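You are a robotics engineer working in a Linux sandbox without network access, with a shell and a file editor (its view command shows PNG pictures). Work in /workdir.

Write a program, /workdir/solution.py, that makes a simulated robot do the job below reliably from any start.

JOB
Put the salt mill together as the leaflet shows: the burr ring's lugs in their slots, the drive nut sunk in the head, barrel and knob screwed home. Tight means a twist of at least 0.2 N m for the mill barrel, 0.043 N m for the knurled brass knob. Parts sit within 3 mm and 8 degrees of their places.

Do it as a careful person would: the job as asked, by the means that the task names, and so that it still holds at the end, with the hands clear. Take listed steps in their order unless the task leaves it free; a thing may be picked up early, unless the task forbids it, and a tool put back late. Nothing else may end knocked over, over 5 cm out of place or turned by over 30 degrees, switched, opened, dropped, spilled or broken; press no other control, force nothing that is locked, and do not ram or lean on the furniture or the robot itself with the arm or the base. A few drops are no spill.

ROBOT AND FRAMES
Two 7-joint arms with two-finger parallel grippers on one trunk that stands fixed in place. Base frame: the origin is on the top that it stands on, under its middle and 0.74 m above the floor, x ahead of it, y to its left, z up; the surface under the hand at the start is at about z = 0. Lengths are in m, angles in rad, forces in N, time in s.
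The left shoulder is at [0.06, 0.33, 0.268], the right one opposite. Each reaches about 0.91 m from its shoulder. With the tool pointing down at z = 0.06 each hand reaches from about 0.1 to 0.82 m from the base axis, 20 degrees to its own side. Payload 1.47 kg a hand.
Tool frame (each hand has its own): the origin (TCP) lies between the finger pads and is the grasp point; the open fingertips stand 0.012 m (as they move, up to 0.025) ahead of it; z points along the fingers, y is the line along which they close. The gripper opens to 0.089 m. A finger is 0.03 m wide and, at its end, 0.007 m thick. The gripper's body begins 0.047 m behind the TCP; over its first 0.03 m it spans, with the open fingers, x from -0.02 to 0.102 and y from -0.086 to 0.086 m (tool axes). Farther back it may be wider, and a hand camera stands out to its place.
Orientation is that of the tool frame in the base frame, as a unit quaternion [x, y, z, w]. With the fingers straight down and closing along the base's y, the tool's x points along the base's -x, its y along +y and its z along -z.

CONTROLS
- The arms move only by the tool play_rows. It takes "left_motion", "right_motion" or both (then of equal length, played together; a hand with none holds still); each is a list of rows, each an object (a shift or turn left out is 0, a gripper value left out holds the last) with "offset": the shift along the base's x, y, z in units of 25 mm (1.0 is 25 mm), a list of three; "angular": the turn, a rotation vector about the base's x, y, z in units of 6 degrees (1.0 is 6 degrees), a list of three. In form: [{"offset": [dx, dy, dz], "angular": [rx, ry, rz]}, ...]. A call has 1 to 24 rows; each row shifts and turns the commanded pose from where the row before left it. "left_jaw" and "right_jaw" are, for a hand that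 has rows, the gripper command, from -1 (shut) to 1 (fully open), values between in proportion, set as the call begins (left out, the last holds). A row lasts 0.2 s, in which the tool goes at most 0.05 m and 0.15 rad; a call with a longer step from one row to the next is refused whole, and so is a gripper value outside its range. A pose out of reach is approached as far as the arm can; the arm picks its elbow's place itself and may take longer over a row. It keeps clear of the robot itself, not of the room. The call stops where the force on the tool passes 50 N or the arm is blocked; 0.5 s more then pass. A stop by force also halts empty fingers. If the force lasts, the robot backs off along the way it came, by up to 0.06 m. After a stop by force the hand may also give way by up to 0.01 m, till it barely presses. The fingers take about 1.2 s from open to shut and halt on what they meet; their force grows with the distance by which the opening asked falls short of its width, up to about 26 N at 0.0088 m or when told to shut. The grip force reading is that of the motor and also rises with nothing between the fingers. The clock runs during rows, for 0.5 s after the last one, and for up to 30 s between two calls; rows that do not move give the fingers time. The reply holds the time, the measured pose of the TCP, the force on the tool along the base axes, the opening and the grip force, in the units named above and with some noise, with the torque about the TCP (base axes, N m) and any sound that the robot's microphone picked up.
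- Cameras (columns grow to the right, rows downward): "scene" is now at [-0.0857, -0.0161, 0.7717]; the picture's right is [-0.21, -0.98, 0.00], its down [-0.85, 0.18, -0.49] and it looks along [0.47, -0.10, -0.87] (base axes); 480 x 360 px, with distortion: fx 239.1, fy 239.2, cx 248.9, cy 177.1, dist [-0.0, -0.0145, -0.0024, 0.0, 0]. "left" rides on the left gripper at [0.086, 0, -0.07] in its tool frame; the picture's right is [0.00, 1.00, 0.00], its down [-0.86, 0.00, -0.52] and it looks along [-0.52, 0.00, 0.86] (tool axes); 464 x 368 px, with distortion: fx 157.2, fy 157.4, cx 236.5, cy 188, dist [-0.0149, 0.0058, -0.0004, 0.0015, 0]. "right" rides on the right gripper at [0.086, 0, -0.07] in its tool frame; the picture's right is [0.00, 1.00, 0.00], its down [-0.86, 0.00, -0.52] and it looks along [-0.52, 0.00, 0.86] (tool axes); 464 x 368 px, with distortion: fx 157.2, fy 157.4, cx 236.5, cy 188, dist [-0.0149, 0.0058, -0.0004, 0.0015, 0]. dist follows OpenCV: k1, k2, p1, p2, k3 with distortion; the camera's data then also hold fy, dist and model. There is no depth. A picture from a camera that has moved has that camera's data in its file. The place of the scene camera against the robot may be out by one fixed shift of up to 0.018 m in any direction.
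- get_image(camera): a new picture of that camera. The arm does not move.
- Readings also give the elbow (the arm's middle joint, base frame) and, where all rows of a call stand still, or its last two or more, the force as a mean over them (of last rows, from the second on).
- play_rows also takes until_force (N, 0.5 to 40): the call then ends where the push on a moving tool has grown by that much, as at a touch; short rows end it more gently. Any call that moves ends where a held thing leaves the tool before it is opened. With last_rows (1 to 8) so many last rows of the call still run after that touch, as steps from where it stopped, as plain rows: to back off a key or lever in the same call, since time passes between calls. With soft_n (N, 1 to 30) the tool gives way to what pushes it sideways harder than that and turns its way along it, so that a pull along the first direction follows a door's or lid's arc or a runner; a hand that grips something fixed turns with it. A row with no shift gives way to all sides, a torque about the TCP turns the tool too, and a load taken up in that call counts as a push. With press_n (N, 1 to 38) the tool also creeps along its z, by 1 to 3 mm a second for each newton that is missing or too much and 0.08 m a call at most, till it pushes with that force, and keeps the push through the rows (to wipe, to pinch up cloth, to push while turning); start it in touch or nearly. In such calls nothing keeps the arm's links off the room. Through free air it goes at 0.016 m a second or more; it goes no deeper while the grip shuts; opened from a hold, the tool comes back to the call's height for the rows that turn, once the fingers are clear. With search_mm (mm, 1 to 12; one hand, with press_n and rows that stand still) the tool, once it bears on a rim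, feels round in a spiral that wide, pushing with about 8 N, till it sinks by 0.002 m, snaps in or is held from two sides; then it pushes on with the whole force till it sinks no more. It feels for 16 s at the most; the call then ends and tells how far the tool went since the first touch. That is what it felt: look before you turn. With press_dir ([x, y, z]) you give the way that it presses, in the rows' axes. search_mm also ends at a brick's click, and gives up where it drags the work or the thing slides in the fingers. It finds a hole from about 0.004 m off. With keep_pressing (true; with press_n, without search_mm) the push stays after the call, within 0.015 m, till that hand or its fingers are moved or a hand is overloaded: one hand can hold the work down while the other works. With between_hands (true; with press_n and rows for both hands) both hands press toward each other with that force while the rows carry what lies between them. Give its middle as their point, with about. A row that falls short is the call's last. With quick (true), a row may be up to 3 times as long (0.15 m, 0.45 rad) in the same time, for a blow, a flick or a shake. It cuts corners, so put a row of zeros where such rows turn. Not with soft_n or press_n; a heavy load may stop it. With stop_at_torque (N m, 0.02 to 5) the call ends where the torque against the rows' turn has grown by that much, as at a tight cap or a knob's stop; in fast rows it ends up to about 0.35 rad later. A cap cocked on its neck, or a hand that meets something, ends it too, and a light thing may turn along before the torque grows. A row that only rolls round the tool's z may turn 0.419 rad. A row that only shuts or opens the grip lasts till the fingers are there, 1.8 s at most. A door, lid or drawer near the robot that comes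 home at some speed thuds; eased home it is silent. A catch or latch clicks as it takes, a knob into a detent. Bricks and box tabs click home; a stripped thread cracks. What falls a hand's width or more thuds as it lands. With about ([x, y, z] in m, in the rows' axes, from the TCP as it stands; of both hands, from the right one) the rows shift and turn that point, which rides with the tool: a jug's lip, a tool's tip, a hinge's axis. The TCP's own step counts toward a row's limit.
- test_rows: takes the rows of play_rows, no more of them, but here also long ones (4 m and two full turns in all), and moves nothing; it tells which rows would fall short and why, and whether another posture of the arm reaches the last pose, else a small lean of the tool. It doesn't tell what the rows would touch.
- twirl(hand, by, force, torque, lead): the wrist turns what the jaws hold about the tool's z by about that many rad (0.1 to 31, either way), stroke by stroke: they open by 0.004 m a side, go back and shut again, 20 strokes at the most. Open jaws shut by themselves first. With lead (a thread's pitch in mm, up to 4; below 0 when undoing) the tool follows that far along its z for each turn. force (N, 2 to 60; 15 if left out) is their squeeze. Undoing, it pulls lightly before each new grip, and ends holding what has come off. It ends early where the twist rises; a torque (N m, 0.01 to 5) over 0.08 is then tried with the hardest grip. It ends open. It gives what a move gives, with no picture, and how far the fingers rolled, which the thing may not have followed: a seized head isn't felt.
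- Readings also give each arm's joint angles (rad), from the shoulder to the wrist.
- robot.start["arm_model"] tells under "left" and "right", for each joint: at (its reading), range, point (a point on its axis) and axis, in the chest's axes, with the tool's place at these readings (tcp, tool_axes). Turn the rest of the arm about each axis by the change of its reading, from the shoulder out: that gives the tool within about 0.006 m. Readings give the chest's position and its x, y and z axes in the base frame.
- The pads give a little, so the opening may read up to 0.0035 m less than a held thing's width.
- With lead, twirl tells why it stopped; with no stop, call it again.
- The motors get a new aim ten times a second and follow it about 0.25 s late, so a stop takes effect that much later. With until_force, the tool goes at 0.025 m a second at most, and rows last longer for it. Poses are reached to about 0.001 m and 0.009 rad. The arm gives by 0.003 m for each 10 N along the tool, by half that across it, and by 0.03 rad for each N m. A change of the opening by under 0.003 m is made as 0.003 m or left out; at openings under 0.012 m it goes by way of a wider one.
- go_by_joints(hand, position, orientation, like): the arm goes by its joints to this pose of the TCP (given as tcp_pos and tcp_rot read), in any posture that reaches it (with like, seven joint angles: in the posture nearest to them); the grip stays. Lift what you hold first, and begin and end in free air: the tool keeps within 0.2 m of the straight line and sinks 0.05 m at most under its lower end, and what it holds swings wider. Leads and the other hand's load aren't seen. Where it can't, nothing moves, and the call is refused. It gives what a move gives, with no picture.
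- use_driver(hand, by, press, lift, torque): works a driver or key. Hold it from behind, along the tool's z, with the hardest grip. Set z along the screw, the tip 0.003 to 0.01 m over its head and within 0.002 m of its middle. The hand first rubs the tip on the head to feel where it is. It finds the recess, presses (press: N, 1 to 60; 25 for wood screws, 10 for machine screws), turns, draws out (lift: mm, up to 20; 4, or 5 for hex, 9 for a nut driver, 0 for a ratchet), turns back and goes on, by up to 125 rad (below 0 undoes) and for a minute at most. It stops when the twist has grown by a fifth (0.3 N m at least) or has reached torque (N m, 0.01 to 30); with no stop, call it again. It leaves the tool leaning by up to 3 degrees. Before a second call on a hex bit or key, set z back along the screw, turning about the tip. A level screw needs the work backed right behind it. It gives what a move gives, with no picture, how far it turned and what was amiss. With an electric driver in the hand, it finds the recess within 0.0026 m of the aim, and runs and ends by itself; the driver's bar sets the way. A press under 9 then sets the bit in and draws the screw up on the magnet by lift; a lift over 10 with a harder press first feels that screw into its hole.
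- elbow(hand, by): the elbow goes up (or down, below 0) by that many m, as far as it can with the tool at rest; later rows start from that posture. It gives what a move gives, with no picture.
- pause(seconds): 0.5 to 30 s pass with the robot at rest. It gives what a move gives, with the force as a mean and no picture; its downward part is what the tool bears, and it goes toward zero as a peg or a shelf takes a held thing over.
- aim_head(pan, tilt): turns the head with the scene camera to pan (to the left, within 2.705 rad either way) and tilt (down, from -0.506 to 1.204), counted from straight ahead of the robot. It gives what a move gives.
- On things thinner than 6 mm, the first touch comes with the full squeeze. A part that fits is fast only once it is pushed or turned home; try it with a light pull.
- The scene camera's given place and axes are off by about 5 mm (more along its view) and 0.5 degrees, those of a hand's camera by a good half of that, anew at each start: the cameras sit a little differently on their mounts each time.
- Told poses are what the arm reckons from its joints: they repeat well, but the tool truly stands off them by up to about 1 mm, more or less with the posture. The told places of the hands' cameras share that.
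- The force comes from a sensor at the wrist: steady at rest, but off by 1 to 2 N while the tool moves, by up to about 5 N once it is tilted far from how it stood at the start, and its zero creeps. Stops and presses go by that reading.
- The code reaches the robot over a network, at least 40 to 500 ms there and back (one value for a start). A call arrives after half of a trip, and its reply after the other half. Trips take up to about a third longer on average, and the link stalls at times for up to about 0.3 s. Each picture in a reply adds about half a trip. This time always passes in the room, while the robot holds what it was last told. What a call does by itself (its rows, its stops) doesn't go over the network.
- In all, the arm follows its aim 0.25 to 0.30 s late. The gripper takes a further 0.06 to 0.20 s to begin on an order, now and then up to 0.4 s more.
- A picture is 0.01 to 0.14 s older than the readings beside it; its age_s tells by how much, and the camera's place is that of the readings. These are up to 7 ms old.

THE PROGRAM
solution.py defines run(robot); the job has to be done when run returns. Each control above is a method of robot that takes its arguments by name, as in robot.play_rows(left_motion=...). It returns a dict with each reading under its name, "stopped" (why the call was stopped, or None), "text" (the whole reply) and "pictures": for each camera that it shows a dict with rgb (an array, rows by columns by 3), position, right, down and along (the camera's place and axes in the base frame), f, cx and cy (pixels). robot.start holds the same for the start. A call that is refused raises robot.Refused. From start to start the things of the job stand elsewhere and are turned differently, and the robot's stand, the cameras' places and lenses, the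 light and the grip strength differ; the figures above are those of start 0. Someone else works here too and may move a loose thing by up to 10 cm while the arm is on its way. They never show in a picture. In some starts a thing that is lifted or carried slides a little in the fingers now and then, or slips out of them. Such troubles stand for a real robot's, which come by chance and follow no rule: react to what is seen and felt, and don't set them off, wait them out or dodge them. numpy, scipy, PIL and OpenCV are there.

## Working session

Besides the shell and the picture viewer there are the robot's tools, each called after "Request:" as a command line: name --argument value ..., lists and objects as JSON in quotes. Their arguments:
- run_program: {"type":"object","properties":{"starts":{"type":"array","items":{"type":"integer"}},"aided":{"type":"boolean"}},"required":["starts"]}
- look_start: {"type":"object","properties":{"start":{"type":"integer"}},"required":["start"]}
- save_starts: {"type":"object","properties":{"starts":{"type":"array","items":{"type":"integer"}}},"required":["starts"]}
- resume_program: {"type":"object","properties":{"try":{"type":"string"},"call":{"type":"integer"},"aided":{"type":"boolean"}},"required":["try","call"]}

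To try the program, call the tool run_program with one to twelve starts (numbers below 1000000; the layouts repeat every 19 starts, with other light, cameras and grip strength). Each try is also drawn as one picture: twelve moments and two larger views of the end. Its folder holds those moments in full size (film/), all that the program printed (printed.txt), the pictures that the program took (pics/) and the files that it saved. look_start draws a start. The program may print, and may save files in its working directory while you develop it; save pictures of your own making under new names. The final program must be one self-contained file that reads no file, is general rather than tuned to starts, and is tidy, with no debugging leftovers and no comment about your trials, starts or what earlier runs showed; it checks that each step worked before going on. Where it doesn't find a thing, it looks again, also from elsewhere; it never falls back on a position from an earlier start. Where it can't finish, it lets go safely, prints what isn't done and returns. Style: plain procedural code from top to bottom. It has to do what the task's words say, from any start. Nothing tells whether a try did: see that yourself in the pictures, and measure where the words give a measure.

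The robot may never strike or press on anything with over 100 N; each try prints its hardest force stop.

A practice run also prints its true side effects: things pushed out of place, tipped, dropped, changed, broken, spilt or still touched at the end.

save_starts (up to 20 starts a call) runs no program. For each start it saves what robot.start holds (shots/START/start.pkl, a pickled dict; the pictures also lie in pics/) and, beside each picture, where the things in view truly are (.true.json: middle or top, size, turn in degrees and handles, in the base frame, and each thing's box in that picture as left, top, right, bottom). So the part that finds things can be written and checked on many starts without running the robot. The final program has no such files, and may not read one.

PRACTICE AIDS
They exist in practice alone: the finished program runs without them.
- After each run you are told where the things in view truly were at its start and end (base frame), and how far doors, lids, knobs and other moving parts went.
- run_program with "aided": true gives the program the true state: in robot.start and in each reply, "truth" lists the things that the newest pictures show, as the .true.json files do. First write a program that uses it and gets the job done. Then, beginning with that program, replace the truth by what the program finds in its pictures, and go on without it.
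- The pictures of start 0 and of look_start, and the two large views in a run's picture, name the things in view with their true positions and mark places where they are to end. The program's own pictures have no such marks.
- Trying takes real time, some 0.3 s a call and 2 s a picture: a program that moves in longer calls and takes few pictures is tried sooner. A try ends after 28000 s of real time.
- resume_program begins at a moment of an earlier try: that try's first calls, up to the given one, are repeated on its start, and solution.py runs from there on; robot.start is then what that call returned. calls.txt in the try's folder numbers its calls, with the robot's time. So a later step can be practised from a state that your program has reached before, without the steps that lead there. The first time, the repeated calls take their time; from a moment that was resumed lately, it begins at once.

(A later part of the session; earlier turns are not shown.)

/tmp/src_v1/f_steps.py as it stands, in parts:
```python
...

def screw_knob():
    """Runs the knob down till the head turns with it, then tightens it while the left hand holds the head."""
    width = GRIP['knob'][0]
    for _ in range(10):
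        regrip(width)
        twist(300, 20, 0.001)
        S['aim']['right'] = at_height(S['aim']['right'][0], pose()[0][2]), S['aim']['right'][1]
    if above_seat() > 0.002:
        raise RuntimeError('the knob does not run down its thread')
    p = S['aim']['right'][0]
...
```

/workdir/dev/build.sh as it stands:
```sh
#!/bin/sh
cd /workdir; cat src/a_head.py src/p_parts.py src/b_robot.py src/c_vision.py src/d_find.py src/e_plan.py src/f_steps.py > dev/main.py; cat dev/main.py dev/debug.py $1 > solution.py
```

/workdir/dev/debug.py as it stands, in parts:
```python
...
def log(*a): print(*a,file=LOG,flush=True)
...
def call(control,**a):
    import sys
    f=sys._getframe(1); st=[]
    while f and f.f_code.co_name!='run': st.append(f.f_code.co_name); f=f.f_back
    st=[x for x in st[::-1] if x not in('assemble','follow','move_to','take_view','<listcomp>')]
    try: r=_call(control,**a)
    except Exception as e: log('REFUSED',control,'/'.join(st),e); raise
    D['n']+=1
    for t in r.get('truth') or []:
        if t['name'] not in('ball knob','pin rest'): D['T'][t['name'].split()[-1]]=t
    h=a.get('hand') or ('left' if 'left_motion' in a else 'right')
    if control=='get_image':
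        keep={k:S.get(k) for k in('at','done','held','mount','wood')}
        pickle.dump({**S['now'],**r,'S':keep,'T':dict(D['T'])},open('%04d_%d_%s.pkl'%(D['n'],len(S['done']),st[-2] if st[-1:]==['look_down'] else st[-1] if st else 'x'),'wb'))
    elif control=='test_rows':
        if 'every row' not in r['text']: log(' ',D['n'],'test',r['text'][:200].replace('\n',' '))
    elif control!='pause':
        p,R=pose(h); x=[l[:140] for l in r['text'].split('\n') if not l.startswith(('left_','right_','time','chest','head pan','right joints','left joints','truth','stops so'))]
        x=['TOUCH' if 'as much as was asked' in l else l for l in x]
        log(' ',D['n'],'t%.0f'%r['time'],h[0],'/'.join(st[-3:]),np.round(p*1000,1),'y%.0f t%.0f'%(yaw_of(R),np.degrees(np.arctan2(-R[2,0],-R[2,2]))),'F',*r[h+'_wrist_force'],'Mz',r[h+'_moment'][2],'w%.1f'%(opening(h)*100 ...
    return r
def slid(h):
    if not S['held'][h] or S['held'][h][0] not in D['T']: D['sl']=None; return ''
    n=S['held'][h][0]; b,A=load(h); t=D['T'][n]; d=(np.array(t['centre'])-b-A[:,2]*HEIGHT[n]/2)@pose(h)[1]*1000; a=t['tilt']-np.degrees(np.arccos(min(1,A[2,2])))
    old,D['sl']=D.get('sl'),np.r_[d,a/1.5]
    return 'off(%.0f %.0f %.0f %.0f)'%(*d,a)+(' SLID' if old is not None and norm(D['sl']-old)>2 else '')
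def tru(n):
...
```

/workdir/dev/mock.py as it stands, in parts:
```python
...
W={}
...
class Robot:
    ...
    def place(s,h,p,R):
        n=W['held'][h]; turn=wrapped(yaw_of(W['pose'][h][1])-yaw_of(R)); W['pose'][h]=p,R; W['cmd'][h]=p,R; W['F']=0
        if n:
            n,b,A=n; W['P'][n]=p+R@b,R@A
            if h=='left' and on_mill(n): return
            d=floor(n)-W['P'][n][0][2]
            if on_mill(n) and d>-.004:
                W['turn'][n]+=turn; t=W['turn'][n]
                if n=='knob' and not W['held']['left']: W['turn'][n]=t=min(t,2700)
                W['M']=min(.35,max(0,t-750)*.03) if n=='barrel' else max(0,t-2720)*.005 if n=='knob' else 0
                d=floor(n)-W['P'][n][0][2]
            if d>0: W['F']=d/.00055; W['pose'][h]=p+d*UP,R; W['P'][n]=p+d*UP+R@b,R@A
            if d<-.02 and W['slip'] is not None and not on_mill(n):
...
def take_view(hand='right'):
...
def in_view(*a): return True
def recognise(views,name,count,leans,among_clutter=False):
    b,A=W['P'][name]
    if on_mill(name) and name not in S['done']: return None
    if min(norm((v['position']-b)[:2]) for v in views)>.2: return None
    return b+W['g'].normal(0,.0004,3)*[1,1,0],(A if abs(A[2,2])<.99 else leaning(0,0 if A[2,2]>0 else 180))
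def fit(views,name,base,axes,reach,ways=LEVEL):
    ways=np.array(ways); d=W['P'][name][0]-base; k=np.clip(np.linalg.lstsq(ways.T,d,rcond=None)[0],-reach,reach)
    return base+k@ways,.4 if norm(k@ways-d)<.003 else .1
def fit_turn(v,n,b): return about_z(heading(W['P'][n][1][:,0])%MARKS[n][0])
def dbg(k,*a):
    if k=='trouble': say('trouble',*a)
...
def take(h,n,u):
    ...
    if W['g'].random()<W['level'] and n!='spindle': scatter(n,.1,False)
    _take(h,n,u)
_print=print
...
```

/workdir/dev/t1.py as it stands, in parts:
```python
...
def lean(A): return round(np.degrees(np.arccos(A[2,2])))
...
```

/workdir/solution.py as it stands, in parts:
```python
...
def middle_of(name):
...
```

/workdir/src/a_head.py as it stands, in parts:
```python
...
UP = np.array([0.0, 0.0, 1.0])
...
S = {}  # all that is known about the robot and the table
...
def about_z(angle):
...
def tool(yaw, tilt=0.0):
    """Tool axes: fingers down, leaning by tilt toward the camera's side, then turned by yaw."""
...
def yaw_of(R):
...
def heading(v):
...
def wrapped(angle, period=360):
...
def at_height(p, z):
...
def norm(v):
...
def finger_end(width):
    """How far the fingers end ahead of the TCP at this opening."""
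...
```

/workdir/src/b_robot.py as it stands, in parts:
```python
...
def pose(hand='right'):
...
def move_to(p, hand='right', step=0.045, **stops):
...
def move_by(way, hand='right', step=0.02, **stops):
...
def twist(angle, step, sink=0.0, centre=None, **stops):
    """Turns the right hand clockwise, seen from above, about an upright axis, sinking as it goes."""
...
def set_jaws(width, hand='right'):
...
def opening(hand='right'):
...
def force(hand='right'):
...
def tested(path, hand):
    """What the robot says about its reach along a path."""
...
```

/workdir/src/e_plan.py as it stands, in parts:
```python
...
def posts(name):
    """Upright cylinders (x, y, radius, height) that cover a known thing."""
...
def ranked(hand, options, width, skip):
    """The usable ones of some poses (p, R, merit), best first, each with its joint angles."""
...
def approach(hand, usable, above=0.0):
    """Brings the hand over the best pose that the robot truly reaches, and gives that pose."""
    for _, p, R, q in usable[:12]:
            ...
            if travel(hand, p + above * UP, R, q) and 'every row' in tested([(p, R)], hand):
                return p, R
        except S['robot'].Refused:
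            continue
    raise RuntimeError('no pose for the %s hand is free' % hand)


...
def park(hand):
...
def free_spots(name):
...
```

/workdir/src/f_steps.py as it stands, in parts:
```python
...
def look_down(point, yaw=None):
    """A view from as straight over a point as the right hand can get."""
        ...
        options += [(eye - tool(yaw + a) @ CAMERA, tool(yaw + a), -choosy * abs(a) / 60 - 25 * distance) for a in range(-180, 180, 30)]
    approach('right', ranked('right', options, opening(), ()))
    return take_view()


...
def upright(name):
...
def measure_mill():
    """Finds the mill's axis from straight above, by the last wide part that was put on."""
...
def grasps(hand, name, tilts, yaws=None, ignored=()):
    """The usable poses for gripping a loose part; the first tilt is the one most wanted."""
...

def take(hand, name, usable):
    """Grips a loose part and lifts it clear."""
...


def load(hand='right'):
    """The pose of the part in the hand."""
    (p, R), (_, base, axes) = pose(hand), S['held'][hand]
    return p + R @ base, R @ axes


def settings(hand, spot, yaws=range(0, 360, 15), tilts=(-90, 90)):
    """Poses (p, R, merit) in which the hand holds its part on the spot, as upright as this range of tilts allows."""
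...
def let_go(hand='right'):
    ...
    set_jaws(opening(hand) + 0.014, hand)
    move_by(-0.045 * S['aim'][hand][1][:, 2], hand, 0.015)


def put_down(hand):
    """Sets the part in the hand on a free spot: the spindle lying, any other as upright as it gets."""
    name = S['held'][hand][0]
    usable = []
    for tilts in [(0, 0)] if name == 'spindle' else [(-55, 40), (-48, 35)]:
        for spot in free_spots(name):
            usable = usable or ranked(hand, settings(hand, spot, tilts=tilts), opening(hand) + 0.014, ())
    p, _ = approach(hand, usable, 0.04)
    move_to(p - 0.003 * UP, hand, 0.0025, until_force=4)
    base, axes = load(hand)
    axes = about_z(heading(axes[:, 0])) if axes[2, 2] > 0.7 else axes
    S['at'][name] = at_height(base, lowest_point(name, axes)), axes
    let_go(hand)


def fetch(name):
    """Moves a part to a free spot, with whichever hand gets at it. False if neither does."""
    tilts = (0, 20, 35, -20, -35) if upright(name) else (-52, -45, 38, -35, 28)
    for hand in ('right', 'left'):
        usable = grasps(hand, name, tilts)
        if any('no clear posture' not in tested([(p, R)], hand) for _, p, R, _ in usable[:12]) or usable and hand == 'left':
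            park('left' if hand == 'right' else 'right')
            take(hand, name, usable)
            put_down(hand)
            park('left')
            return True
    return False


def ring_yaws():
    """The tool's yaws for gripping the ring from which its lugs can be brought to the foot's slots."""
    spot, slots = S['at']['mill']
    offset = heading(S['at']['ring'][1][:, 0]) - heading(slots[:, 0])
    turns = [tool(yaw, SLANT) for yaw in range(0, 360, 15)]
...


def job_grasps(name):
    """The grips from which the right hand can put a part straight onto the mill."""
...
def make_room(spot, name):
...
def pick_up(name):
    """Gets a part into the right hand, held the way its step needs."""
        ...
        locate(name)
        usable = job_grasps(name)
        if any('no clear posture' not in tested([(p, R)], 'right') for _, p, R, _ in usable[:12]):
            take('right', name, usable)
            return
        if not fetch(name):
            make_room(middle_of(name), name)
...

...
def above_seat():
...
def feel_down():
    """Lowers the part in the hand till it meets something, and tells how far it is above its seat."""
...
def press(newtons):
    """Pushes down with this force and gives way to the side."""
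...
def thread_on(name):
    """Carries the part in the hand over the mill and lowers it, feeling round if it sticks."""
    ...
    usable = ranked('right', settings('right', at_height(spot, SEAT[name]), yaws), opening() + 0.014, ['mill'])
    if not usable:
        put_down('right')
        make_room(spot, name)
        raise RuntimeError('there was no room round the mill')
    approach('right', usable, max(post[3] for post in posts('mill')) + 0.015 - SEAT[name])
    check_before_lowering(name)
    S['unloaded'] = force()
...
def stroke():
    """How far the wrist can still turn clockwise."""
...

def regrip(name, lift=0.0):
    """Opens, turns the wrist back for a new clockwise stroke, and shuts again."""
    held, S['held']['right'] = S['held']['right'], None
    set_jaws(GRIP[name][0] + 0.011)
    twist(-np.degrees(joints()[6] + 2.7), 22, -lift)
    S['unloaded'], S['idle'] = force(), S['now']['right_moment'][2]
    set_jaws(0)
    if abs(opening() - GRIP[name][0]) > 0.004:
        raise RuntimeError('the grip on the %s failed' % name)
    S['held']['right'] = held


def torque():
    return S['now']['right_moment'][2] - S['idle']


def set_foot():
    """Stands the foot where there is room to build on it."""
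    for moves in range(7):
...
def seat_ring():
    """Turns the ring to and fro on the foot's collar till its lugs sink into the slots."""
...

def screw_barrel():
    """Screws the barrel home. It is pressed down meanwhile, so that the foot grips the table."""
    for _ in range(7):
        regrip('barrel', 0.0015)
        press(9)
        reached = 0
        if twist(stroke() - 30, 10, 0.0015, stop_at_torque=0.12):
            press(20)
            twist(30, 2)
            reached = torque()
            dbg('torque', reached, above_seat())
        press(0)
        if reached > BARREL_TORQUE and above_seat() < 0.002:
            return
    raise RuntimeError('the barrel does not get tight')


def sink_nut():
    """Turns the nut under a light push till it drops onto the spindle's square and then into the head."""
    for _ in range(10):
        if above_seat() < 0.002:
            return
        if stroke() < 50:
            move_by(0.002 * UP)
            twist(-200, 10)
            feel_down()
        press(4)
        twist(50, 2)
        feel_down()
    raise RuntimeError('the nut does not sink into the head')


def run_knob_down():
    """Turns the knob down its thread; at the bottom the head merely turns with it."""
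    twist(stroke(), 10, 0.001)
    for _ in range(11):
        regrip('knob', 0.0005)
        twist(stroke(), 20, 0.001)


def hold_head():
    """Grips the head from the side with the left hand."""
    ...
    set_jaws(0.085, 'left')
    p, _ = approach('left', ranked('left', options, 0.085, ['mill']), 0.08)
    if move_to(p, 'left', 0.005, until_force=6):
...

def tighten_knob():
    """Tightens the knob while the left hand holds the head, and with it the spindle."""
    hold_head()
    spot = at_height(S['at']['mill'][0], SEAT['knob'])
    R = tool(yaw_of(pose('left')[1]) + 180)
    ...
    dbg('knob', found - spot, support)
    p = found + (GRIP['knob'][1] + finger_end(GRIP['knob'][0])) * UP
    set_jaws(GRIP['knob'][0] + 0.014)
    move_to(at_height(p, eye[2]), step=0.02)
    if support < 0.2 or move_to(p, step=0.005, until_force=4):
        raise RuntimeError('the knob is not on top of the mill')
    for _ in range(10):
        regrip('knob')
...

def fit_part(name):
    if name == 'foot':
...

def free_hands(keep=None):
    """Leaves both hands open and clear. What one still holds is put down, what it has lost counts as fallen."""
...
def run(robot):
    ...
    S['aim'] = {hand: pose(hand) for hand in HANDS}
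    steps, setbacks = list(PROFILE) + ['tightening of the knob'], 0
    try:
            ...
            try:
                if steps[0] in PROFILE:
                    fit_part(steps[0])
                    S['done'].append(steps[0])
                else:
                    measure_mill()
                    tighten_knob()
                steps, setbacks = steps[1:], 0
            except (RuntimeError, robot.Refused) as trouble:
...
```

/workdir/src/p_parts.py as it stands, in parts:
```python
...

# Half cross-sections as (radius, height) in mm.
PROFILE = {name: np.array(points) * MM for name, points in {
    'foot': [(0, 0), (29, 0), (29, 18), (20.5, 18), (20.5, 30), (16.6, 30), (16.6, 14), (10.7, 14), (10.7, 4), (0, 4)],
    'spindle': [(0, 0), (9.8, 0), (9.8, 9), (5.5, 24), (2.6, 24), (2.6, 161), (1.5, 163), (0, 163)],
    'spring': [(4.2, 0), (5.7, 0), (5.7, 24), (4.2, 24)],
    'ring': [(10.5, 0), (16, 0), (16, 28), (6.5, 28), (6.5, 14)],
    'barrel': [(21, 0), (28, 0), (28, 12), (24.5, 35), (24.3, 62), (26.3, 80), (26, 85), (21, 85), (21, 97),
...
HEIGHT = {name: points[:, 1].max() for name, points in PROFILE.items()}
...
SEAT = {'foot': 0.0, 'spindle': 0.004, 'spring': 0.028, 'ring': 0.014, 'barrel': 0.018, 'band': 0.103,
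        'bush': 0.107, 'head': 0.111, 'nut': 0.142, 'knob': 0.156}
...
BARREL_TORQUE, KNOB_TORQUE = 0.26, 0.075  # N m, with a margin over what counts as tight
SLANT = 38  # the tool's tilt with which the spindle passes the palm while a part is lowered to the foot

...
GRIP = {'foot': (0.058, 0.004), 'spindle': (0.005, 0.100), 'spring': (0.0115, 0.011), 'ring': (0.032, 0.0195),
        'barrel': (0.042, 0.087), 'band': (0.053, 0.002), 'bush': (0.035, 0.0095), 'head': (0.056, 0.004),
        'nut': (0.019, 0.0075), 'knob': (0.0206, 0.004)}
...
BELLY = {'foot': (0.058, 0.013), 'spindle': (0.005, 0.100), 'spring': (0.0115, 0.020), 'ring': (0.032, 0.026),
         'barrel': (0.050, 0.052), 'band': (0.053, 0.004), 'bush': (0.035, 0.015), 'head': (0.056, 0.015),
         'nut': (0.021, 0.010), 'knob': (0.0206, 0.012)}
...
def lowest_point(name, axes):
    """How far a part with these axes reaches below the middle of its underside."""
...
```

```bash
cd /workdir; ls runs/014_start0 runs/013_start0 | head -30; tail -45 runs/014_start0/log.txt | cut -c1-170
```

```text
runs/013_start0:
001_a.pkl
004_above_nut.pkl
010_nut_over.pkl
012_nut_down.pkl
019_t.pkl
023_t.pkl
025_t.pkl
027_t.pkl
031_nut_free.pkl
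034_above_knob.pkl
040_knob_over.pkl
042_knob_down.pkl
047_t.pkl
052_t.pkl
057_t.pkl
062_t.pkl
calls.txt
film
film.png
log.txt
pics
printed.txt
solution.py

runs/014_start0:
006_t.pkl
012_t.pkl
018_t.pkl
024_t.pkl
   T knob [0.201, 0.082, 0.167] -20.0 0 [0.157, 0.177] 
   T nut [0.201, 0.082, 0.149] -55.0 0 [0.142, 0.156] 
   T head [0.201, 0.082, 0.13] 130.0 0 [0.111, 0.148] 
34 back t 399.6 [200.8  82.7 180.4] yaw 55.3 F [0.1, 0.2, -0.1] M [-0.01, 0.02, -0.02] w 0.0208 g 25.6 q7 -2.892 
35 push t 401.1 [200.8  82.7 180.4] yaw 55.3 F [0.2, 0.1, -0.3] M [-0.02, 0.03, -0.02] w 0.0208 g 25.8 q7 -2.892 
37 turn t 403.8 [200.7  82.7 180.4] yaw 43.3 F [-0.3, 0.2, 0.1] M [-0.02, -0.02, -0.01] w 0.0208 g 26.2 q7 -2.684 
39 turn t 406.4 [200.8  82.7 180.4] yaw 31.4 F [-0.2, -0.1, -0.1] M [0.03, -0.03, -0.01] w 0.0208 g 26.0 q7 -2.478 
41 turn t 409.1 [200.9  82.6 180.4] yaw 19.2 F [0.0, 0.3, 0.0] M [-0.04, 0.0, 0.0] w 0.0208 g 25.7 q7 -2.264 
   T knob [0.201, 0.083, 0.167] -57.0 0 [0.157, 0.177] 
   T nut [0.201, 0.083, 0.149] -91.0 0 [0.142, 0.156] 
   T head [0.201, 0.083, 0.13] 93.0 0 [0.111, 0.148] 
   T foot [0.201, 0.082, 0.015] -75.0 0 [0.0, 0.03] 
43 push t 410.8 [201.1  83.  180.3] yaw 19.2 F [-0.9, -1.8, 5.7] M [-0.14, 0.06, -0.01] w 0.0208 g 26.0 q7 -2.264 
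45 turn t 413.5 [201.4  83.5 180.3] yaw 7.2 F [-0.4, -0.8, 5.0] M [-0.07, 0.05, -0.01] w 0.0208 g 26.3 q7 -2.053 
47 turn t 416.2 [201.4  83.6 180.3] yaw -4.5 F [-0.8, -2.0, 5.8] M [-0.14, 0.06, 0.02] w 0.0208 g 26.0 q7 -1.852 
49 turn t 418.9 [201.4  83.2 180.3] yaw -16.4 F [-0.6, -1.0, 5.4] M [-0.08, 0.02, 0.01] w 0.0208 g 25.6 q7 -1.641 
   T knob [0.201, 0.083, 0.167] -92.0 0 [0.157, 0.177] 
   T nut [0.201, 0.083, 0.149] -117.0 0 [0.142, 0.156] 
   T head [0.201, 0.083, 0.13] 68.0 0 [0.111, 0.148] 
   T foot [0.201, 0.083, 0.015] -76.0 0 [0.0, 0.03] 
51 push t 420.5 [201.7  83.8 180.2] yaw -16.4 F [-1.5, -3.0, 11.0] M [-0.17, 0.08, 0.02] w 0.0208 g 26.0 q7 -1.641 
53 turn t 423.2 [200.7  84.3 180.1] yaw -28.7 F [-2.2, -1.3, 10.6] M [-0.17, 0.12, 0.02] w 0.0208 g 25.7 q7 -1.431 
55 turn t 425.9 [201.   84.4 180. ] yaw -40.5 F [-2.6, -1.2, 10.5] M [-0.15, 0.11, 0.02] w 0.0208 g 26.0 q7 -1.223 
57 turn t 428.6 [200.7  84.7 179.9] yaw -52.5 F [-1.7, -1.7, 10.4] M [-0.16, 0.07, 0.03] w 0.0208 g 25.5 q7 -1.011 
   T knob [0.201, 0.085, 0.167] -128.0 0 [0.157, 0.177] 
   T nut [0.2, 0.085, 0.15] -153.0 1 [0.142, 0.157] 
   T head [0.2, 0.085, 0.13] 32.0 1 [0.111, 0.149] 
   T foot [0.2, 0.085, 0.015] -81.0 0 [0.0, 0.03] 
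59 push t 430.3 [201.   84.9 179.9] yaw -52.5 F [-2.9, -2.4, 14.1] M [-0.21, 0.13, 0.01] w 0.0208 g 25.9 q7 -1.012 
61 turn t 433.0 [200.9  85.5 179.8] yaw -64.6 F [-2.5, -0.8, 13.1] M [-0.08, 0.12, 0.02] w 0.0208 g 26.0 q7 -0.799 
63 turn t 435.7 [200.7  85.7 179.8] yaw -76.6 F [-2.8, -1.1, 13.3] M [-0.05, 0.13, 0.02] w 0.0208 g 25.9 q7 -0.588 
65 turn t 438.4 [200.8  85.7 179.7] yaw -88.7 F [-2.8, -1.0, 13.2] M [-0.05, 0.11, 0.02] w 0.0208 g 25.4 q7 -0.382 
   T knob [0.201, 0.086, 0.167] -164.0 0 [0.156, 0.177] 
   T nut [0.201, 0.086, 0.15] 172.0 1 [0.142, 0.157] 
   T head [0.2, 0.086, 0.13] -3.0 1 [0.111, 0.149] 
   T foot [0.2, 0.086, 0.015] -85.0 0 [0.0, 0.03] 
67 push t 440.0 [200.7  86.4 179.8] yaw -88.7 F [-3.5, -2.5, 18.8] M [-0.11, 0.18, 0.0] w 0.0208 g 26.1 q7 -0.382 
69 turn t 442.7 [200.6  86.4 179.1] yaw -100.6 F [-3.0, -1.3, 18.3] M [-0.06, 0.15, 0.01] w 0.0208 g 26.1 q7 -0.176 
71 turn t 445.4 [200.6  86.4 178.9] yaw -112.6 F [-3.2, -0.9, 16.8] M [-0.05, 0.09, 0.03] w 0.0208 g 25.7 q7 0.037 
73 turn t 448.1 [200.3  86.3 178.7] yaw -124.3 F [-2.9, -0.4, 16.6] M [-0.08, 0.1, 0.02] w 0.0208 g 25.8 q7 0.239 
   T knob [0.201, 0.087, 0.167] 164.0 0 [0.156, 0.177] 
   T nut [0.201, 0.087, 0.149] 141.0 0 [0.142, 0.156] 
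   T head [0.2, 0.087, 0.13] -34.0 0 [0.111, 0.149] 
   T foot [0.2, 0.087, 0.015] -86.0 0 [0.0, 0.03] 
75 ease t 449.1 [200.2  84.  179.1] yaw -124.5 F [-0.4, 2.4, 1.8] M [0.21, 0.03, 0.0] w 0.0208 g 25.9 q7 0.234 
```

```bash
cd /workdir; python - <<'E'
s=open('src/f_steps.py').read()
def sub(a,b,new):
    global s
    i=s.index(a); j=s.index(b,i+1); s=s[:i]+new+s[j:]
sub("def regrip","def torque",'''def regrip(name, lift=0.0):
    """Opens, turns the wrist back for a new clockwise stroke, and shuts again."""
    set_jaws(GRIP[name][0] + 0.011)
    twist(stroke() - FULL_STROKE, 22, -lift)
    S['unloaded'], S['idle'] = force(), S['now']['right_moment'][2]
    set_jaws(0)
    if abs(opening() - GRIP[name][0]) > 0.004:
        raise RuntimeError('the grip on the %s failed' % name)


def rewind():
    """Lifts the part in the hand a little, turns it back for a full clockwise stroke, and sets it on again."""
    move_by(0.002 * UP)
    twist(stroke() - FULL_STROKE, 10)
    feel_down()


''')
sub("def screw_barrel","def hold_head",'''def screw_barrel():
    """Screws the barrel home. It is pressed down meanwhile, so that the foot grips the table."""
    width, height = GRIP['barrel']
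    p = at_height(S['at']['mill'][0], SEAT['barrel'] + 0.004 + height + finger_end(width))
    set_jaws(width + 0.014)
    approach('right', ranked('right', [(p, tool(yaw), 0) for yaw in range(0, 360, 30)], opening(), ['mill']), 0.04)
    if move_to(p, step=0.005, until_force=5) and pose()[0][2] > p[2] + 0.002:
        raise RuntimeError('the fingers met something on their way to the barrel')
    for _ in range(7):
        regrip('barrel', 0.0015)
        press(9)
        reached = 0
        if twist(stroke() - 30, 10, 0.0015, stop_at_torque=0.12):
            press(20)
            twist(30, 2)
            reached = torque()
            dbg('torque', reached)
        press(0)
        if reached > BARREL_TORQUE:
            return
    raise RuntimeError('the barrel does not get tight')


def sink_nut():
    """Turns the nut under a light push till it drops onto the spindle's square and then into the head."""
    for _ in range(10):
        if above_seat() < 0.002:
            return
        if stroke() < 50:
            rewind()
        press(4)
        twist(50, 2)
        feel_down()
    raise RuntimeError('the nut does not sink into the head')


def start_knob():
    """Gives the knob a first turn, so that its thread holds it."""
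    rewind()
    press(2)
    twist(stroke(), 10, 0.001)


''')
s=s.replace("def tighten_knob():\n    \"\"\"Tightens the knob while","def screw_knob():\n    \"\"\"Screws the knob home while")
s=s.replace("""    for _ in range(10):
        regrip('knob')
        if twist(stroke() - 60, 3, stop_at_torque=0.03):
            for _ in range(20):
                twist(3, 2)
                dbg('torque', torque(), S['now'].get('heard'))""","""    for _ in range(18):
        regrip('knob')
        if twist(stroke() - 30, 4, stop_at_torque=0.04):
            for _ in range(15):
                twist(3, 2)
                dbg('torque', torque())""")
sub("def fit_part","def free_hands",'''def do_step(step):
    if step == 'foot':
        set_foot()
        return
    measure_mill()
    if step in PROFILE:
        if not S['held']['right']:
            pick_up(step)
        thread_on(step)
    if step == 'ring':
        seat_ring()
    elif step == 'screwing of the barrel':
        screw_barrel()
    elif step == 'nut':
        sink_nut()
    elif step == 'knob':
        start_knob()
    elif step == 'screwing of the knob':
        screw_knob()
    let_go()
    dbg('seated', step.split()[-1])


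''')
s=s.replace("""                if steps[0] in PROFILE:
                    fit_part(steps[0])
                    S['done'].append(steps[0])
                else:
                    measure_mill()
                    tighten_knob()
""","""                do_step(steps[0])
                if steps[0] in PROFILE:
                    S['done'].append(steps[0])
""").replace("steps, setbacks = list(PROFILE) + ['tightening of the knob'], 0","steps, setbacks = STEPS, 0")
open('src/f_steps.py','w').write(s)
s=open('src/p_parts.py').read()
s=s.replace("# Half cross-sections","""STEPS = ['foot', 'spindle', 'spring', 'ring', 'barrel', 'screwing of the barrel', 'band', 'bush', 'head', 'nut',
         'knob', 'screwing of the knob']

# Half cross-sections""").replace("SLANT = 38","FULL_STROKE = 285  # what the wrist can turn in one go\nSLANT = 38")
open('src/p_parts.py','w').write(s)
E
export OMP_NUM_THREADS=1; python dev/mock.py 0 6 0 > /tmp/a.txt & python dev/mock.py 6 13 0 > /tmp/b.txt; wait; cat /tmp/a.txt /tmp/b.txt
```

```text
0 L0 FAIL t1476 n691 pics70 cpu21 fetch foot True; fetch barrel True; trouble the nut does not sink into the head; trouble the nut does not sink into the head; trouble the nut does not sink into the head; trouble the nut does not sink into the head; trouble the nut does not sink into the head; trouble the nut does not sink into the head nut: the nut does not sink into the head Not done: nut, knob, screwing of the knob
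1 L2 FAIL t1545 n715 pics79 cpu20 fetch spring False; fetch band True; make_room spring ; set spring at lean 7; fetch spring True; trouble the nut does not sink into the head; trouble the nut does not sink into the head; trouble the nut does not sink into the head; trouble the nut does not sink into the head; trouble the nut does not sink into the head; trouble the nut does not sink into the head nut: the nut does not sink into the head Not done: nut, knob, screwing of the knob
2 L4 FAIL t1430 n671 pics68 cpu18 fetch foot True; trouble the nut does not sink into the head; trouble the nut does not sink into the head; trouble the nut does not sink into the head; trouble the nut does not sink into the head; trouble the nut does not sink into the head; trouble the nut does not sink into the head nut: the nut does not sink into the head Not done: nut, knob, screwing of the knob
3 L5 FAIL t1429 n667 pics68 cpu20 fetch foot True; trouble the nut does not sink into the head; trouble the nut does not sink into the head; trouble the nut does not sink into the head; trouble the nut does not sink into the head; trouble the nut does not sink into the head; trouble the nut does not sink into the head nut: the nut does not sink into the head Not done: nut, knob, screwing of the knob
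4 L6 FAIL t1436 n679 pics68 cpu21 fetch foot True; trouble the nut does not sink into the head; trouble the nut does not sink into the head; trouble the nut does not sink into the head; trouble the nut does not sink into the head; trouble the nut does not sink into the head; trouble the nut does not sink into the head nut: the nut does not sink into the head Not done: nut, knob, screwing of the knob
5 L7 FAIL t1673 n776 pics95 cpu25 OUT OF REACH right [ 0.46 -0.09  0.12] ['run', 'do_step', 'let_go', 'move_by', 'move_to', 'follow']; trouble a pose is out of reach; search_table spindle False; fetch barrel True; fetch band True; fetch bush True; trouble the nut does not sink into the head; trouble the nut does not sink into the head; trouble the nut does not sink into the head; trouble the nut does not sink into the head; trouble the nut does not sink into the head; trouble the nut does not sink into the head nut: the nut does not sink into the head Not done: nut, knob, screwing of the knob
6 L8 FAIL t1760 n808 pics88 cpu26 trouble the nut does not sink into the head; trouble the nut does not sink into the head; trouble the nut does not sink into the head; trouble the nut does not sink into the head; DROPPED nut 0.13899999999999998; fetch knob True; trouble the knob is not on top of the mill; trouble the knob is not on top of the mill; trouble the knob is not on top of the mill; trouble the knob is not on top of the mill; trouble the knob is not on top of the mill; trouble the knob is not on top of the mill screwing of the knob: the knob is not on top of the mill Not done: screwing of the knob
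7 L9 FAIL t1448 n681 pics68 cpu18 fetch foot True; trouble the nut does not sink into the head; trouble the nut does not sink into the head; trouble the nut does not sink into the head; trouble the nut does not sink into the head; trouble the nut does not sink into the head; trouble the nut does not sink into the head nut: the nut does not sink into the head Not done: nut, knob, screwing of the knob
8 L11 FAIL t1526 n714 pics87 cpu19 OUT OF REACH right [0.37 0.04 0.11] ['run', 'do_step', 'let_go', 'move_by', 'move_to', 'follow']; trouble a pose is out of reach; search_table spindle False; trouble the nut does not sink into the head; trouble the nut does not sink into the head; trouble the nut does not sink into the head; trouble the nut does not sink into the head; trouble the nut does not sink into the head; trouble the nut does not sink into the head nut: the nut does not sink into the head Not done: nut, knob, screwing of the knob
9 L12 FAIL t1614 n750 pics93 cpu26 fetch foot True; OUT OF REACH right [0.37 0.09 0.12] ['run', 'do_step', 'let_go', 'move_by', 'move_to', 'follow']; trouble a pose is out of reach; search_table spindle False; fetch barrel True; fetch head True; trouble the nut does not sink into the head; trouble the nut does not sink into the head; trouble the nut does not sink into the head; trouble the nut does not sink into the head; trouble the nut does not sink into the head; trouble the nut does not sink into the head nut: the nut does not sink into the head Not done: nut, knob, screwing of the knob
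10 L13 FAIL t1517 n709 pics72 cpu23 fetch foot True; fetch spring True; fetch bush True; trouble the nut does not sink into the head; trouble the nut does not sink into the head; trouble the nut does not sink into the head; trouble the nut does not sink into the head; trouble the nut does not sink into the head; trouble the nut does not sink into the head nut: the nut does not sink into the head Not done: nut, knob, screwing of the knob
11 L14 FAIL t193 n81 pics19 cpu14 fetch foot True; trouble no pose for the right hand is free; trouble no pose for the right hand is free; trouble no pose for the right hand is free; trouble no pose for the right hand is free; trouble no pose for the right hand is free; trouble no pose for the right hand is free spring: no pose for the right hand is free Not done: spring, ring, barrel, screwing of the barrel, band, bush, head, nut, knob, screwing of the knob
12 L15 FAIL t1482 n695 pics70 cpu19 fetch foot True; fetch barrel True; trouble the nut does not sink into the head; trouble the nut does not sink into the head; trouble the nut does not sink into the head; trouble the nut does not sink into the head; trouble the nut does not sink into the head; trouble the nut does not sink into the head nut: the nut does not sink into the head Not done: nut, knob, screwing of the knob
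```

```bash
cd /workdir; python - <<'E'
s=open('src/e_plan.py').read()
s=s.replace('''"""Brings the hand over the best pose that the robot truly reaches, and gives that pose."""''','''"""Brings the hand over the best pose that the robot truly reaches, and gives the TCP's place in it, or None."""''')
s=s.replace("                return p, R\n","                return p\n").replace("    raise RuntimeError('no pose for the %s hand is free' % hand)\n","    return None\n")
open('src/e_plan.py','w').write(s)
s=open('src/f_steps.py').read()
def sub(a,b,new):
    global s
    i=s.index(a); j=s.index(b,i+1); s=s[:i]+new+s[j:]
s=s.replace("""    approach('right', ranked('right', options, opening(), ()))
    return take_view()""","""    approach('right', ranked('right', options, opening(), ()))
    return take_view()""")
sub("def take(hand","def load",'''def lower_round(hand, name, p):
    """Lowers the open fingers round a part."""
    if p is None:
        raise RuntimeError('the %s hand cannot get at the %s' % (hand, name))
    if move_to(p, hand, 0.005, until_force=5) and pose(hand)[0][2] > p[2] + 0.002:
        raise RuntimeError('the fingers met something on their way to the %s' % name)


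def shut_on(hand, name, width, leeway=0.004):
    set_jaws(0, hand)
    if not -0.004 < opening(hand) - width < leeway:
        raise RuntimeError('the grip on the %s failed' % name)


def take(hand, name, usable):
    """Grips a loose part and lifts it clear. False if the hand gets to none of these grips."""
    width = (GRIP if upright(name) else BELLY)[name][0]
    base, axes = S['at'][name]
    set_jaws(width + 0.016, hand)
    p = approach(hand, usable, 0.04)
    if p is None:
        return False
    found, support = fit([take_view(hand)], name, base, axes, 0.009)
    dbg('pre', name, found - base, support)
    if norm(found - base) > (0.0035 if hand == 'right' else 0.009) or support < 0.15:
        raise RuntimeError('the %s is no longer where it was' % name)
    lower_round(hand, name, p)
    shut_on(hand, name, width, 0.004 if upright(name) else 0.012)
    p, R = pose(hand)
    del S['at'][name]
    if abs(axes[2, 2]) < 0.99:
        axes = about_z(wrapped(yaw_of(R) - heading(axes[:, 2]), 180)) @ axes
    S['held'][hand] = name, (base - p) @ R * [1, 0, 1], R.T @ axes
    move_by(0.04 * UP, hand, 0.01)
    return True


''')
s=s.replace("move_by(-0.045 * S['aim'][hand][1][:, 2], hand, 0.015)","move_by(0.04 * UP, hand, 0.015)")
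sub("def put_down","def ring_yaws",'''def put_down(hand):
    """Sets the part in the hand on a free spot: the spindle lying, any other as upright as it gets."""
    name = S['held'][hand][0]
    for tilts in [(0, 0)] if name == 'spindle' else [(-55, 40), (-48, 35)]:
        for spot in free_spots(name):
            p = approach(hand, ranked(hand, settings(hand, spot, tilts=tilts), opening(hand) + 0.014, ()), 0.04)
            if p is not None:
                move_to(p - 0.003 * UP, hand, 0.0025, until_force=4)
                base, axes = load(hand)
                axes = about_z(heading(axes[:, 0])) if axes[2, 2] > 0.7 else axes
                S['at'][name] = at_height(base, lowest_point(name, axes)), axes
                let_go(hand)
                return
    raise RuntimeError('there is no free spot for the %s' % name)


def fetch(name):
    """Moves a part to a free spot, with whichever hand gets at it. False if neither does."""
    tilts = (0, 20, 35, -20, -35) if upright(name) else (-52, -45, 38, -35, 28)
    for hand in ('right', 'left'):
        usable = grasps(hand, name, tilts)
        if usable and hand == 'left':
            park('right')
        taken = usable and take(hand, name, usable)
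        if taken:
            put_down(hand)
        park('left')
        if taken:
            return True
    return False


''')
s=s.replace("""        usable = job_grasps(name)
        if any('no clear posture' not in tested([(p, R)], 'right') for _, p, R, _ in usable[:12]):
            take('right', name, usable)
            return
""","""        if take('right', name, job_grasps(name)):
            return
""")
s=s.replace("""    if not usable:
        put_down('right')
        make_room(spot, name)
        raise RuntimeError('there was no room round the mill')
    approach('right', usable, max(post[3] for post in posts('mill')) + 0.015 - SEAT[name])
""","""    if approach('right', usable, max(post[3] for post in posts('mill')) + 0.015 - SEAT[name]) is None:
        put_down('right')
        make_room(spot, name)
        raise RuntimeError('there was no room round the mill')
""")
s=s.replace("""    set_jaws(0)
    if abs(opening() - GRIP[name][0]) > 0.004:
        raise RuntimeError('the grip on the %s failed' % name)
""","""    shut_on('right', name, GRIP[name][0])
""")
s=s.replace("""    approach('right', ranked('right', [(p, tool(yaw), 0) for yaw in range(0, 360, 30)], opening(), ['mill']), 0.04)
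    if move_to(p, step=0.005, until_force=5) and pose()[0][2] > p[2] + 0.002:
        raise RuntimeError('the fingers met something on their way to the barrel')
""","""    usable = ranked('right', [(p, tool(yaw), 0) for yaw in range(0, 360, 30)], opening(), ['mill'])
    lower_round('right', 'barrel', approach('right', usable, 0.04))
""")
sub("    p, _ = approach('left'","def screw_knob","""    lower_round('left', 'head', approach('left', ranked('left', options, 0.085, ['mill']), 0.08))
    shut_on('left', 'head', GRIP['head'][0])


""")
s=s.replace("""    if support < 0.2 or move_to(p, step=0.005, until_force=4):
        raise RuntimeError('the knob is not on top of the mill')
""","""    lower_round('right', 'knob', p)
""").replace("""    p = found + (GRIP['knob']""","""    if support < 0.2:
        raise RuntimeError('the knob is not on top of the mill')
    p = found + (GRIP['knob']""")
open('src/f_steps.py','w').write(s)
s=open('dev/mock.py').read()
s=s.replace("W['turn'][n]+=turn; t=W['turn'][n]","W['turn'][n]=t=max(0,W['turn'][n]+(abs(turn) if n=='nut' else turn))")
open('dev/mock.py','w').write(s)
E
cat > dev/m.sh <<'E'
#!/bin/sh
cd /workdir; export OMP_NUM_THREADS=1; m=$(( ($1+$2)/2 )); python dev/mock.py $1 $m $3 > /tmp/a.txt & python dev/mock.py $m $2 $3 > /tmp/b.txt; wait; cat /tmp/a.txt /tmp/b.txt | cut -c1-${4:-400}
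E
sh dev/m.sh 0 13 0
```

```text
0 L0 FAIL t105 n47 pics14 cpu2  'foot' Not done: foot, spindle, spring, ring, barrel, screwing of the barrel, band, bush, head, nut, knob, screwing of the knob
1 L2 FAIL t115 n53 pics16 cpu2  'spindle' Not done: spindle, spring, ring, barrel, screwing of the barrel, band, bush, head, nut, knob, screwing of the knob
2 L4 FAIL t104 n47 pics14 cpu2  'foot' Not done: foot, spindle, spring, ring, barrel, screwing of the barrel, band, bush, head, nut, knob, screwing of the knob
3 L5 FAIL t103 n45 pics14 cpu2  'foot' Not done: foot, spindle, spring, ring, barrel, screwing of the barrel, band, bush, head, nut, knob, screwing of the knob
4 L6 FAIL t102 n45 pics14 cpu2  'foot' Not done: foot, spindle, spring, ring, barrel, screwing of the barrel, band, bush, head, nut, knob, screwing of the knob
5 L7 FAIL t105 n47 pics14 cpu2  'foot' Not done: foot, spindle, spring, ring, barrel, screwing of the barrel, band, bush, head, nut, knob, screwing of the knob
6 L8 FAIL t104 n47 pics14 cpu2  'foot' Not done: foot, spindle, spring, ring, barrel, screwing of the barrel, band, bush, head, nut, knob, screwing of the knob
7 L9 FAIL t111 n49 pics14 cpu2  'foot' Not done: foot, spindle, spring, ring, barrel, screwing of the barrel, band, bush, head, nut, knob, screwing of the knob
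8 L11 FAIL t116 n55 pics16 cpu2  'spindle' Not done: spindle, spring, ring, barrel, screwing of the barrel, band, bush, head, nut, knob, screwing of the knob
9 L12 FAIL t102 n45 pics14 cpu2  'foot' Not done: foot, spindle, spring, ring, barrel, screwing of the barrel, band, bush, head, nut, knob, screwing of the knob
10 L13 FAIL t106 n49 pics14 cpu2  'foot' Not done: foot, spindle, spring, ring, barrel, screwing of the barrel, band, bush, head, nut, knob, screwing of the knob
11 L14 FAIL t105 n47 pics14 cpu2  'foot' Not done: foot, spindle, spring, ring, barrel, screwing of the barrel, band, bush, head, nut, knob, screwing of the knob
12 L15 FAIL t101 n45 pics14 cpu1  'foot' Not done: foot, spindle, spring, ring, barrel, screwing of the barrel, band, bush, head, nut, knob, screwing of the knob
```

```bash
cd /workdir; sed -i 's/^    _take(h,n,u)/    return _take(h,n,u)/; s/^    if k==.trouble.: say(.trouble.,\*a)/&\n    if k=="fatal": say(traceback.format_exc()[-300:])/' dev/mock.py; sh dev/m.sh 0 13 0
```

```text
0 L0 FAIL t985 n445 pics66 cpu17 fetch foot True; fetch barrel True; trouble the knob is not on top of the mill; trouble the knob is not on top of the mill; trouble the knob is not on top of the mill; trouble the knob is not on top of the mill; trouble the knob is not on top of the mill; trouble the knob is not on top of the mill screwing of the knob: the knob is not on top of the mill Not done: s
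1 L2 FAIL t1060 n478 pics75 cpu15 fetch spring False; fetch band True; make_room spring ; set spring at lean 7; fetch spring True; trouble the knob is not on top of the mill; trouble the knob is not on top of the mill; trouble the knob is not on top of the mill; trouble the knob is not on top of the mill; trouble the knob is not on top of the mill; trouble the knob is not on top of the mill screwi
2 L4 FAIL t943 n424 pics64 cpu13 fetch foot True; trouble the knob is not on top of the mill; trouble the knob is not on top of the mill; trouble the knob is not on top of the mill; trouble the knob is not on top of the mill; trouble the knob is not on top of the mill; trouble the knob is not on top of the mill screwing of the knob: the knob is not on top of the mill Not done: screwing of the knob
3 L5 FAIL t653 n304 pics53 cpu12 fetch foot True Traceback (most recent call last):
  File "/workdir/dev/mock.py", line 150, in trial
    try: run(r)
         ~~~^^^
  File "f_steps", line 546, in run
  File "f_steps", line 510, in do_step
  File "f_steps", line 471, in screw_knob
  File "e_plan", line 76, in swing
    l=np.degrees(np.arccos(np.clip(A[2,2],-1,1))); k=min(LEANS[n],key=lambda x:abs(x-l)) if n!='spindle' else 93
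                                                                                                        ^^^^^^^
TypeError: 'NoneType' object is not iterable

4 L6 FAIL t655 n306 pics53 cpu12 fetch foot True Traceback (most recent call last):
  File "/workdir/dev/mock.py", line 150, in trial
    try: run(r)
         ~~~^^^
  File "f_steps", line 546, in run
  File "f_steps", line 510, in do_step
  File "f_steps", line 471, in screw_knob
  File "e_plan", line 76, in swing
    l=np.degrees(np.arccos(np.clip(A[2,2],-1,1))); k=min(LEANS[n],key=lambda x:abs(x-l)) if n!='spindle' else 93
                                                                                                        ^^^^^^^
TypeError: 'NoneType' object is not iterable

5 L7 FAIL t1067 n485 pics70 cpu19 fetch foot True; fetch barrel True; fetch band True; fetch bush True; trouble the knob is not on top of the mill; trouble the knob is not on top of the mill; trouble the knob is not on top of the mill; trouble the knob is not on top of the mill; trouble the knob is not on top of the mill; trouble the knob is not on top of the mill screwing of the knob: the knob is
6 L8 FAIL t1027 n466 pics68 cpu19 fetch foot True; fetch bush True; fetch knob True; trouble the knob is not on top of the mill; trouble the knob is not on top of the mill; trouble the knob is not on top of the mill; trouble the knob is not on top of the mill; trouble the knob is not on top of the mill; trouble the knob is not on top of the mill screwing of the knob: the knob is not on top of the 
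7 L9 FAIL t976 n436 pics64 cpu13 fetch foot True; trouble the knob is not on top of the mill; trouble the knob is not on top of the mill; trouble the knob is not on top of the mill; trouble the knob is not on top of the mill; trouble the knob is not on top of the mill; trouble the knob is not on top of the mill screwing of the knob: the knob is not on top of the mill Not done: screwing of the knob
8 L11 FAIL t923 n416 pics62 cpu11 trouble the knob is not on top of the mill; trouble the knob is not on top of the mill; trouble the knob is not on top of the mill; trouble the knob is not on top of the mill; trouble the knob is not on top of the mill; trouble the knob is not on top of the mill screwing of the knob: the knob is not on top of the mill Not done: screwing of the knob
9 L12 FAIL t1000 n447 pics66 cpu16 fetch foot True; fetch barrel True; trouble the knob is not on top of the mill; trouble the knob is not on top of the mill; trouble the knob is not on top of the mill; trouble the knob is not on top of the mill; trouble the knob is not on top of the mill; trouble the knob is not on top of the mill screwing of the knob: the knob is not on top of the mill Not done:
10 L13 FAIL t1030 n464 pics68 cpu17 fetch foot True; fetch spring True; fetch bush True; trouble the knob is not on top of the mill; trouble the knob is not on top of the mill; trouble the knob is not on top of the mill; trouble the knob is not on top of the mill; trouble the knob is not on top of the mill; trouble the knob is not on top of the mill screwing of the knob: the knob is not on top of 
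11 L14 FAIL t969 n434 pics64 cpu16 fetch foot True; trouble the knob is not on top of the mill; trouble the knob is not on top of the mill; trouble the knob is not on top of the mill; trouble the knob is not on top of the mill; trouble the knob is not on top of the mill; trouble the knob is not on top of the mill screwing of the knob: the knob is not on top of the mill Not done: screwing of the kn
12 L15 FAIL t996 n449 pics66 cpu17 fetch foot True; fetch barrel True; trouble the knob is not on top of the mill; trouble the knob is not on top of the mill; trouble the knob is not on top of the mill; trouble the knob is not on top of the mill; trouble the knob is not on top of the mill; trouble the knob is not on top of the mill screwing of the knob: the knob is not on top of the mill Not done:
```

```bash
cd /workdir; python - <<'E'
s=open('src/f_steps.py').read()
def sub(a,b,new):
    global s
    i=s.index(a); j=s.index(b,i+1); s=s[:i]+new+s[j:]
sub("    width, height = GRIP['barrel']","    for _ in range(7):\n        regrip","    reach_for('barrel')\n")
sub("def regrip","    set_jaws(GRIP[name][0] + 0.011)",'''def reach_for(name):
    """Brings the right hand's open fingers round a part that sits on top of its thread."""
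    width, height = GRIP[name]
    p = at_height(S['at']['mill'][0], SEAT[name] + 0.003 + height + finger_end(width))
    options = [(p, about_z(a) @ tool(yaw_of(pose()[1])), -abs(a) / 20) for a in range(-180, 180, 30)]
    set_jaws(width + 0.014)
    lower_round('right', name, approach('right', ranked('right', options, opening(), ['mill']), 0.05))


def regrip(name, lift=0.0):
    """Opens, turns the wrist back for a new clockwise stroke, and shuts again."""
''')
sub("    spot = at_height(S['at']['mill'][0], SEAT['knob'])","    for _ in range(18):",'''    spot = at_height(S['at']['mill'][0], SEAT['knob'] + 0.004)
    view = look_down(spot + HEIGHT['knob'] * UP, yaw_of(pose('left')[1]) + 180)
    found, support = fit([view], 'knob', spot, np.eye(3), 0.006)
    dbg('knob', found - spot, support)
    if support < 0.15:
        raise RuntimeError('the knob is not on top of the mill')
    S['at']['mill'] = at_height(found, 0), S['at']['mill'][1]
    reach_for('knob')
''')
open('src/f_steps.py','w').write(s)
s=open('dev/mock.py').read()
s=s.replace("norm(k@ways-d)<.003","norm((k@ways-d)*[1,1,.5])<.003")
open('dev/mock.py','w').write(s)
E
sh dev/m.sh 0 13 0
```

```text
0 L0 OK t944 n397 pics56 cpu15 fetch foot True; fetch barrel True
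1 L2 OK t1019 n430 pics65 cpu16 fetch spring False; fetch band True; make_room spring ; set spring at lean 7; fetch spring True
2 L4 OK t901 n376 pics54 cpu14 fetch foot True
3 L5 OK t911 n382 pics54 cpu13 fetch foot True
4 L6 OK t914 n384 pics54 cpu14 fetch foot True
5 L7 OK t1035 n437 pics60 cpu18 fetch foot True; fetch barrel True; fetch band True; fetch bush True
6 L8 OK t987 n418 pics58 cpu16 fetch foot True; fetch bush True; fetch knob True
7 L9 OK t927 n388 pics54 cpu14 fetch foot True
8 L11 OK t881 n368 pics52 cpu12 
9 L12 OK t959 n399 pics56 cpu14 fetch foot True; fetch barrel True
10 L13 OK t987 n416 pics58 cpu15 fetch foot True; fetch spring True; fetch bush True
11 L14 OK t920 n386 pics54 cpu13 fetch foot True
12 L15 OK t950 n401 pics56 cpu15 fetch foot True; fetch barrel True
```

```bash
cd /workdir; python - <<'E'
s=open('dev/debug.py').read()
i=s.index("def dbg(k,*a):")
s=s[:i]+'''def lean(A): return np.degrees(np.arccos(np.clip(A[2,2],-1,1)))
def dbg(k,*a):
    try: dbg_(k,*a)
    except Exception: log('DBG',traceback.format_exc())
def dbg_(k,*a):
    if k=='poses': pass
    elif k=='cand':
        n,spot,sc,su,(b,A)=a; log('  cand',n,(b+A[:,2]*HEIGHT[n]/2)[:2]*1000,'lean %.0f sc %.2f su %.2f q %.2f'%(lean(A),sc,su,su*sc**.6),tru(n))
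    elif k=='mill':
        c=S['at']['mill'][0]; n=S['done'][-1]; f,s=fit([a[1]],n,at_height(c,SEAT[n]),np.eye(3),.003)
        log('MILL',a[0],c[:2]*1000,'true',tru(a[0]),'|',n,(f-c)[:2]*1000,'%.2f'%s,tru(n),'spindle',tru('spindle'),'slots %.0f'%heading(S['at']['mill'][1][:,0]))
    elif k=='pre': log('PRE',a[0],middle_of(a[0])*1000,'yaw %.0f'%heading(S['at'][a[0]][1][:,0 if S['at'][a[0]][1][2,2]>.7 else 2]),'true',tru(a[0]),'oblique',a[1]@pose()[1]*1000,'%.2f'%a[2])
    elif k=='over':
        b,A=load(); n=S['held']['right'][0]; m='barrel' if 'barrel' in S['done'] else 'foot'; c=S['at']['mill'][0]+SEAT[m]*UP; g,t=fit([a[0]],m,c,np.eye(3),.003)
        log('OVER',n,b*1000,a[1]*1000,'%.2f'%a[2],'true',tru(n),'mill',in_view(a[0],c+.02*UP,.03),(g-c)@pose()[1]*1000,'%.2f'%t)
    elif k=='seated':
        n=a[0]; v=take_view(); c=S['at']['mill'][0]+SEAT[n]*UP; f,s=fit([v],n,c,np.eye(3),.01,(UP,pose()[1][:,1]/5))
        log('SEATED',n,(f-c)*1000,'%.2f'%s,tru(n))
    elif k=='trouble': log('TROUBLE',S['done'][-1:],a[0])
    elif k=='fatal': log('FATAL',traceback.format_exc())
    else: log(k.upper(),*a)
_run=run
def run(robot):
    try: _run(robot)
    except Exception: log('CRASH',traceback.format_exc()); print('crash')
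    log('END',*[n+str(tru(n)) for n in PROFILE])
'''
s=s.replace("+(' SLID' if old is not None and norm(D['sl']-old)>2 else '')","")
s=s.replace("if x not in('assemble','follow','move_to','take_view','<listcomp>')","if x not in('do_step','follow','move_to','take_view','<listcomp>','dbg')")
open('dev/debug.py','w').write(s)
E
sh dev/build.sh; python -c "import ast;ast.parse(open('/workdir/solution.py').read())"
(OMP_NUM_THREADS=1 nohup python dev/mock.py 13 65 0.15 > /tmp/m1.txt 2>&1 &)
```

```text
(no output)
```

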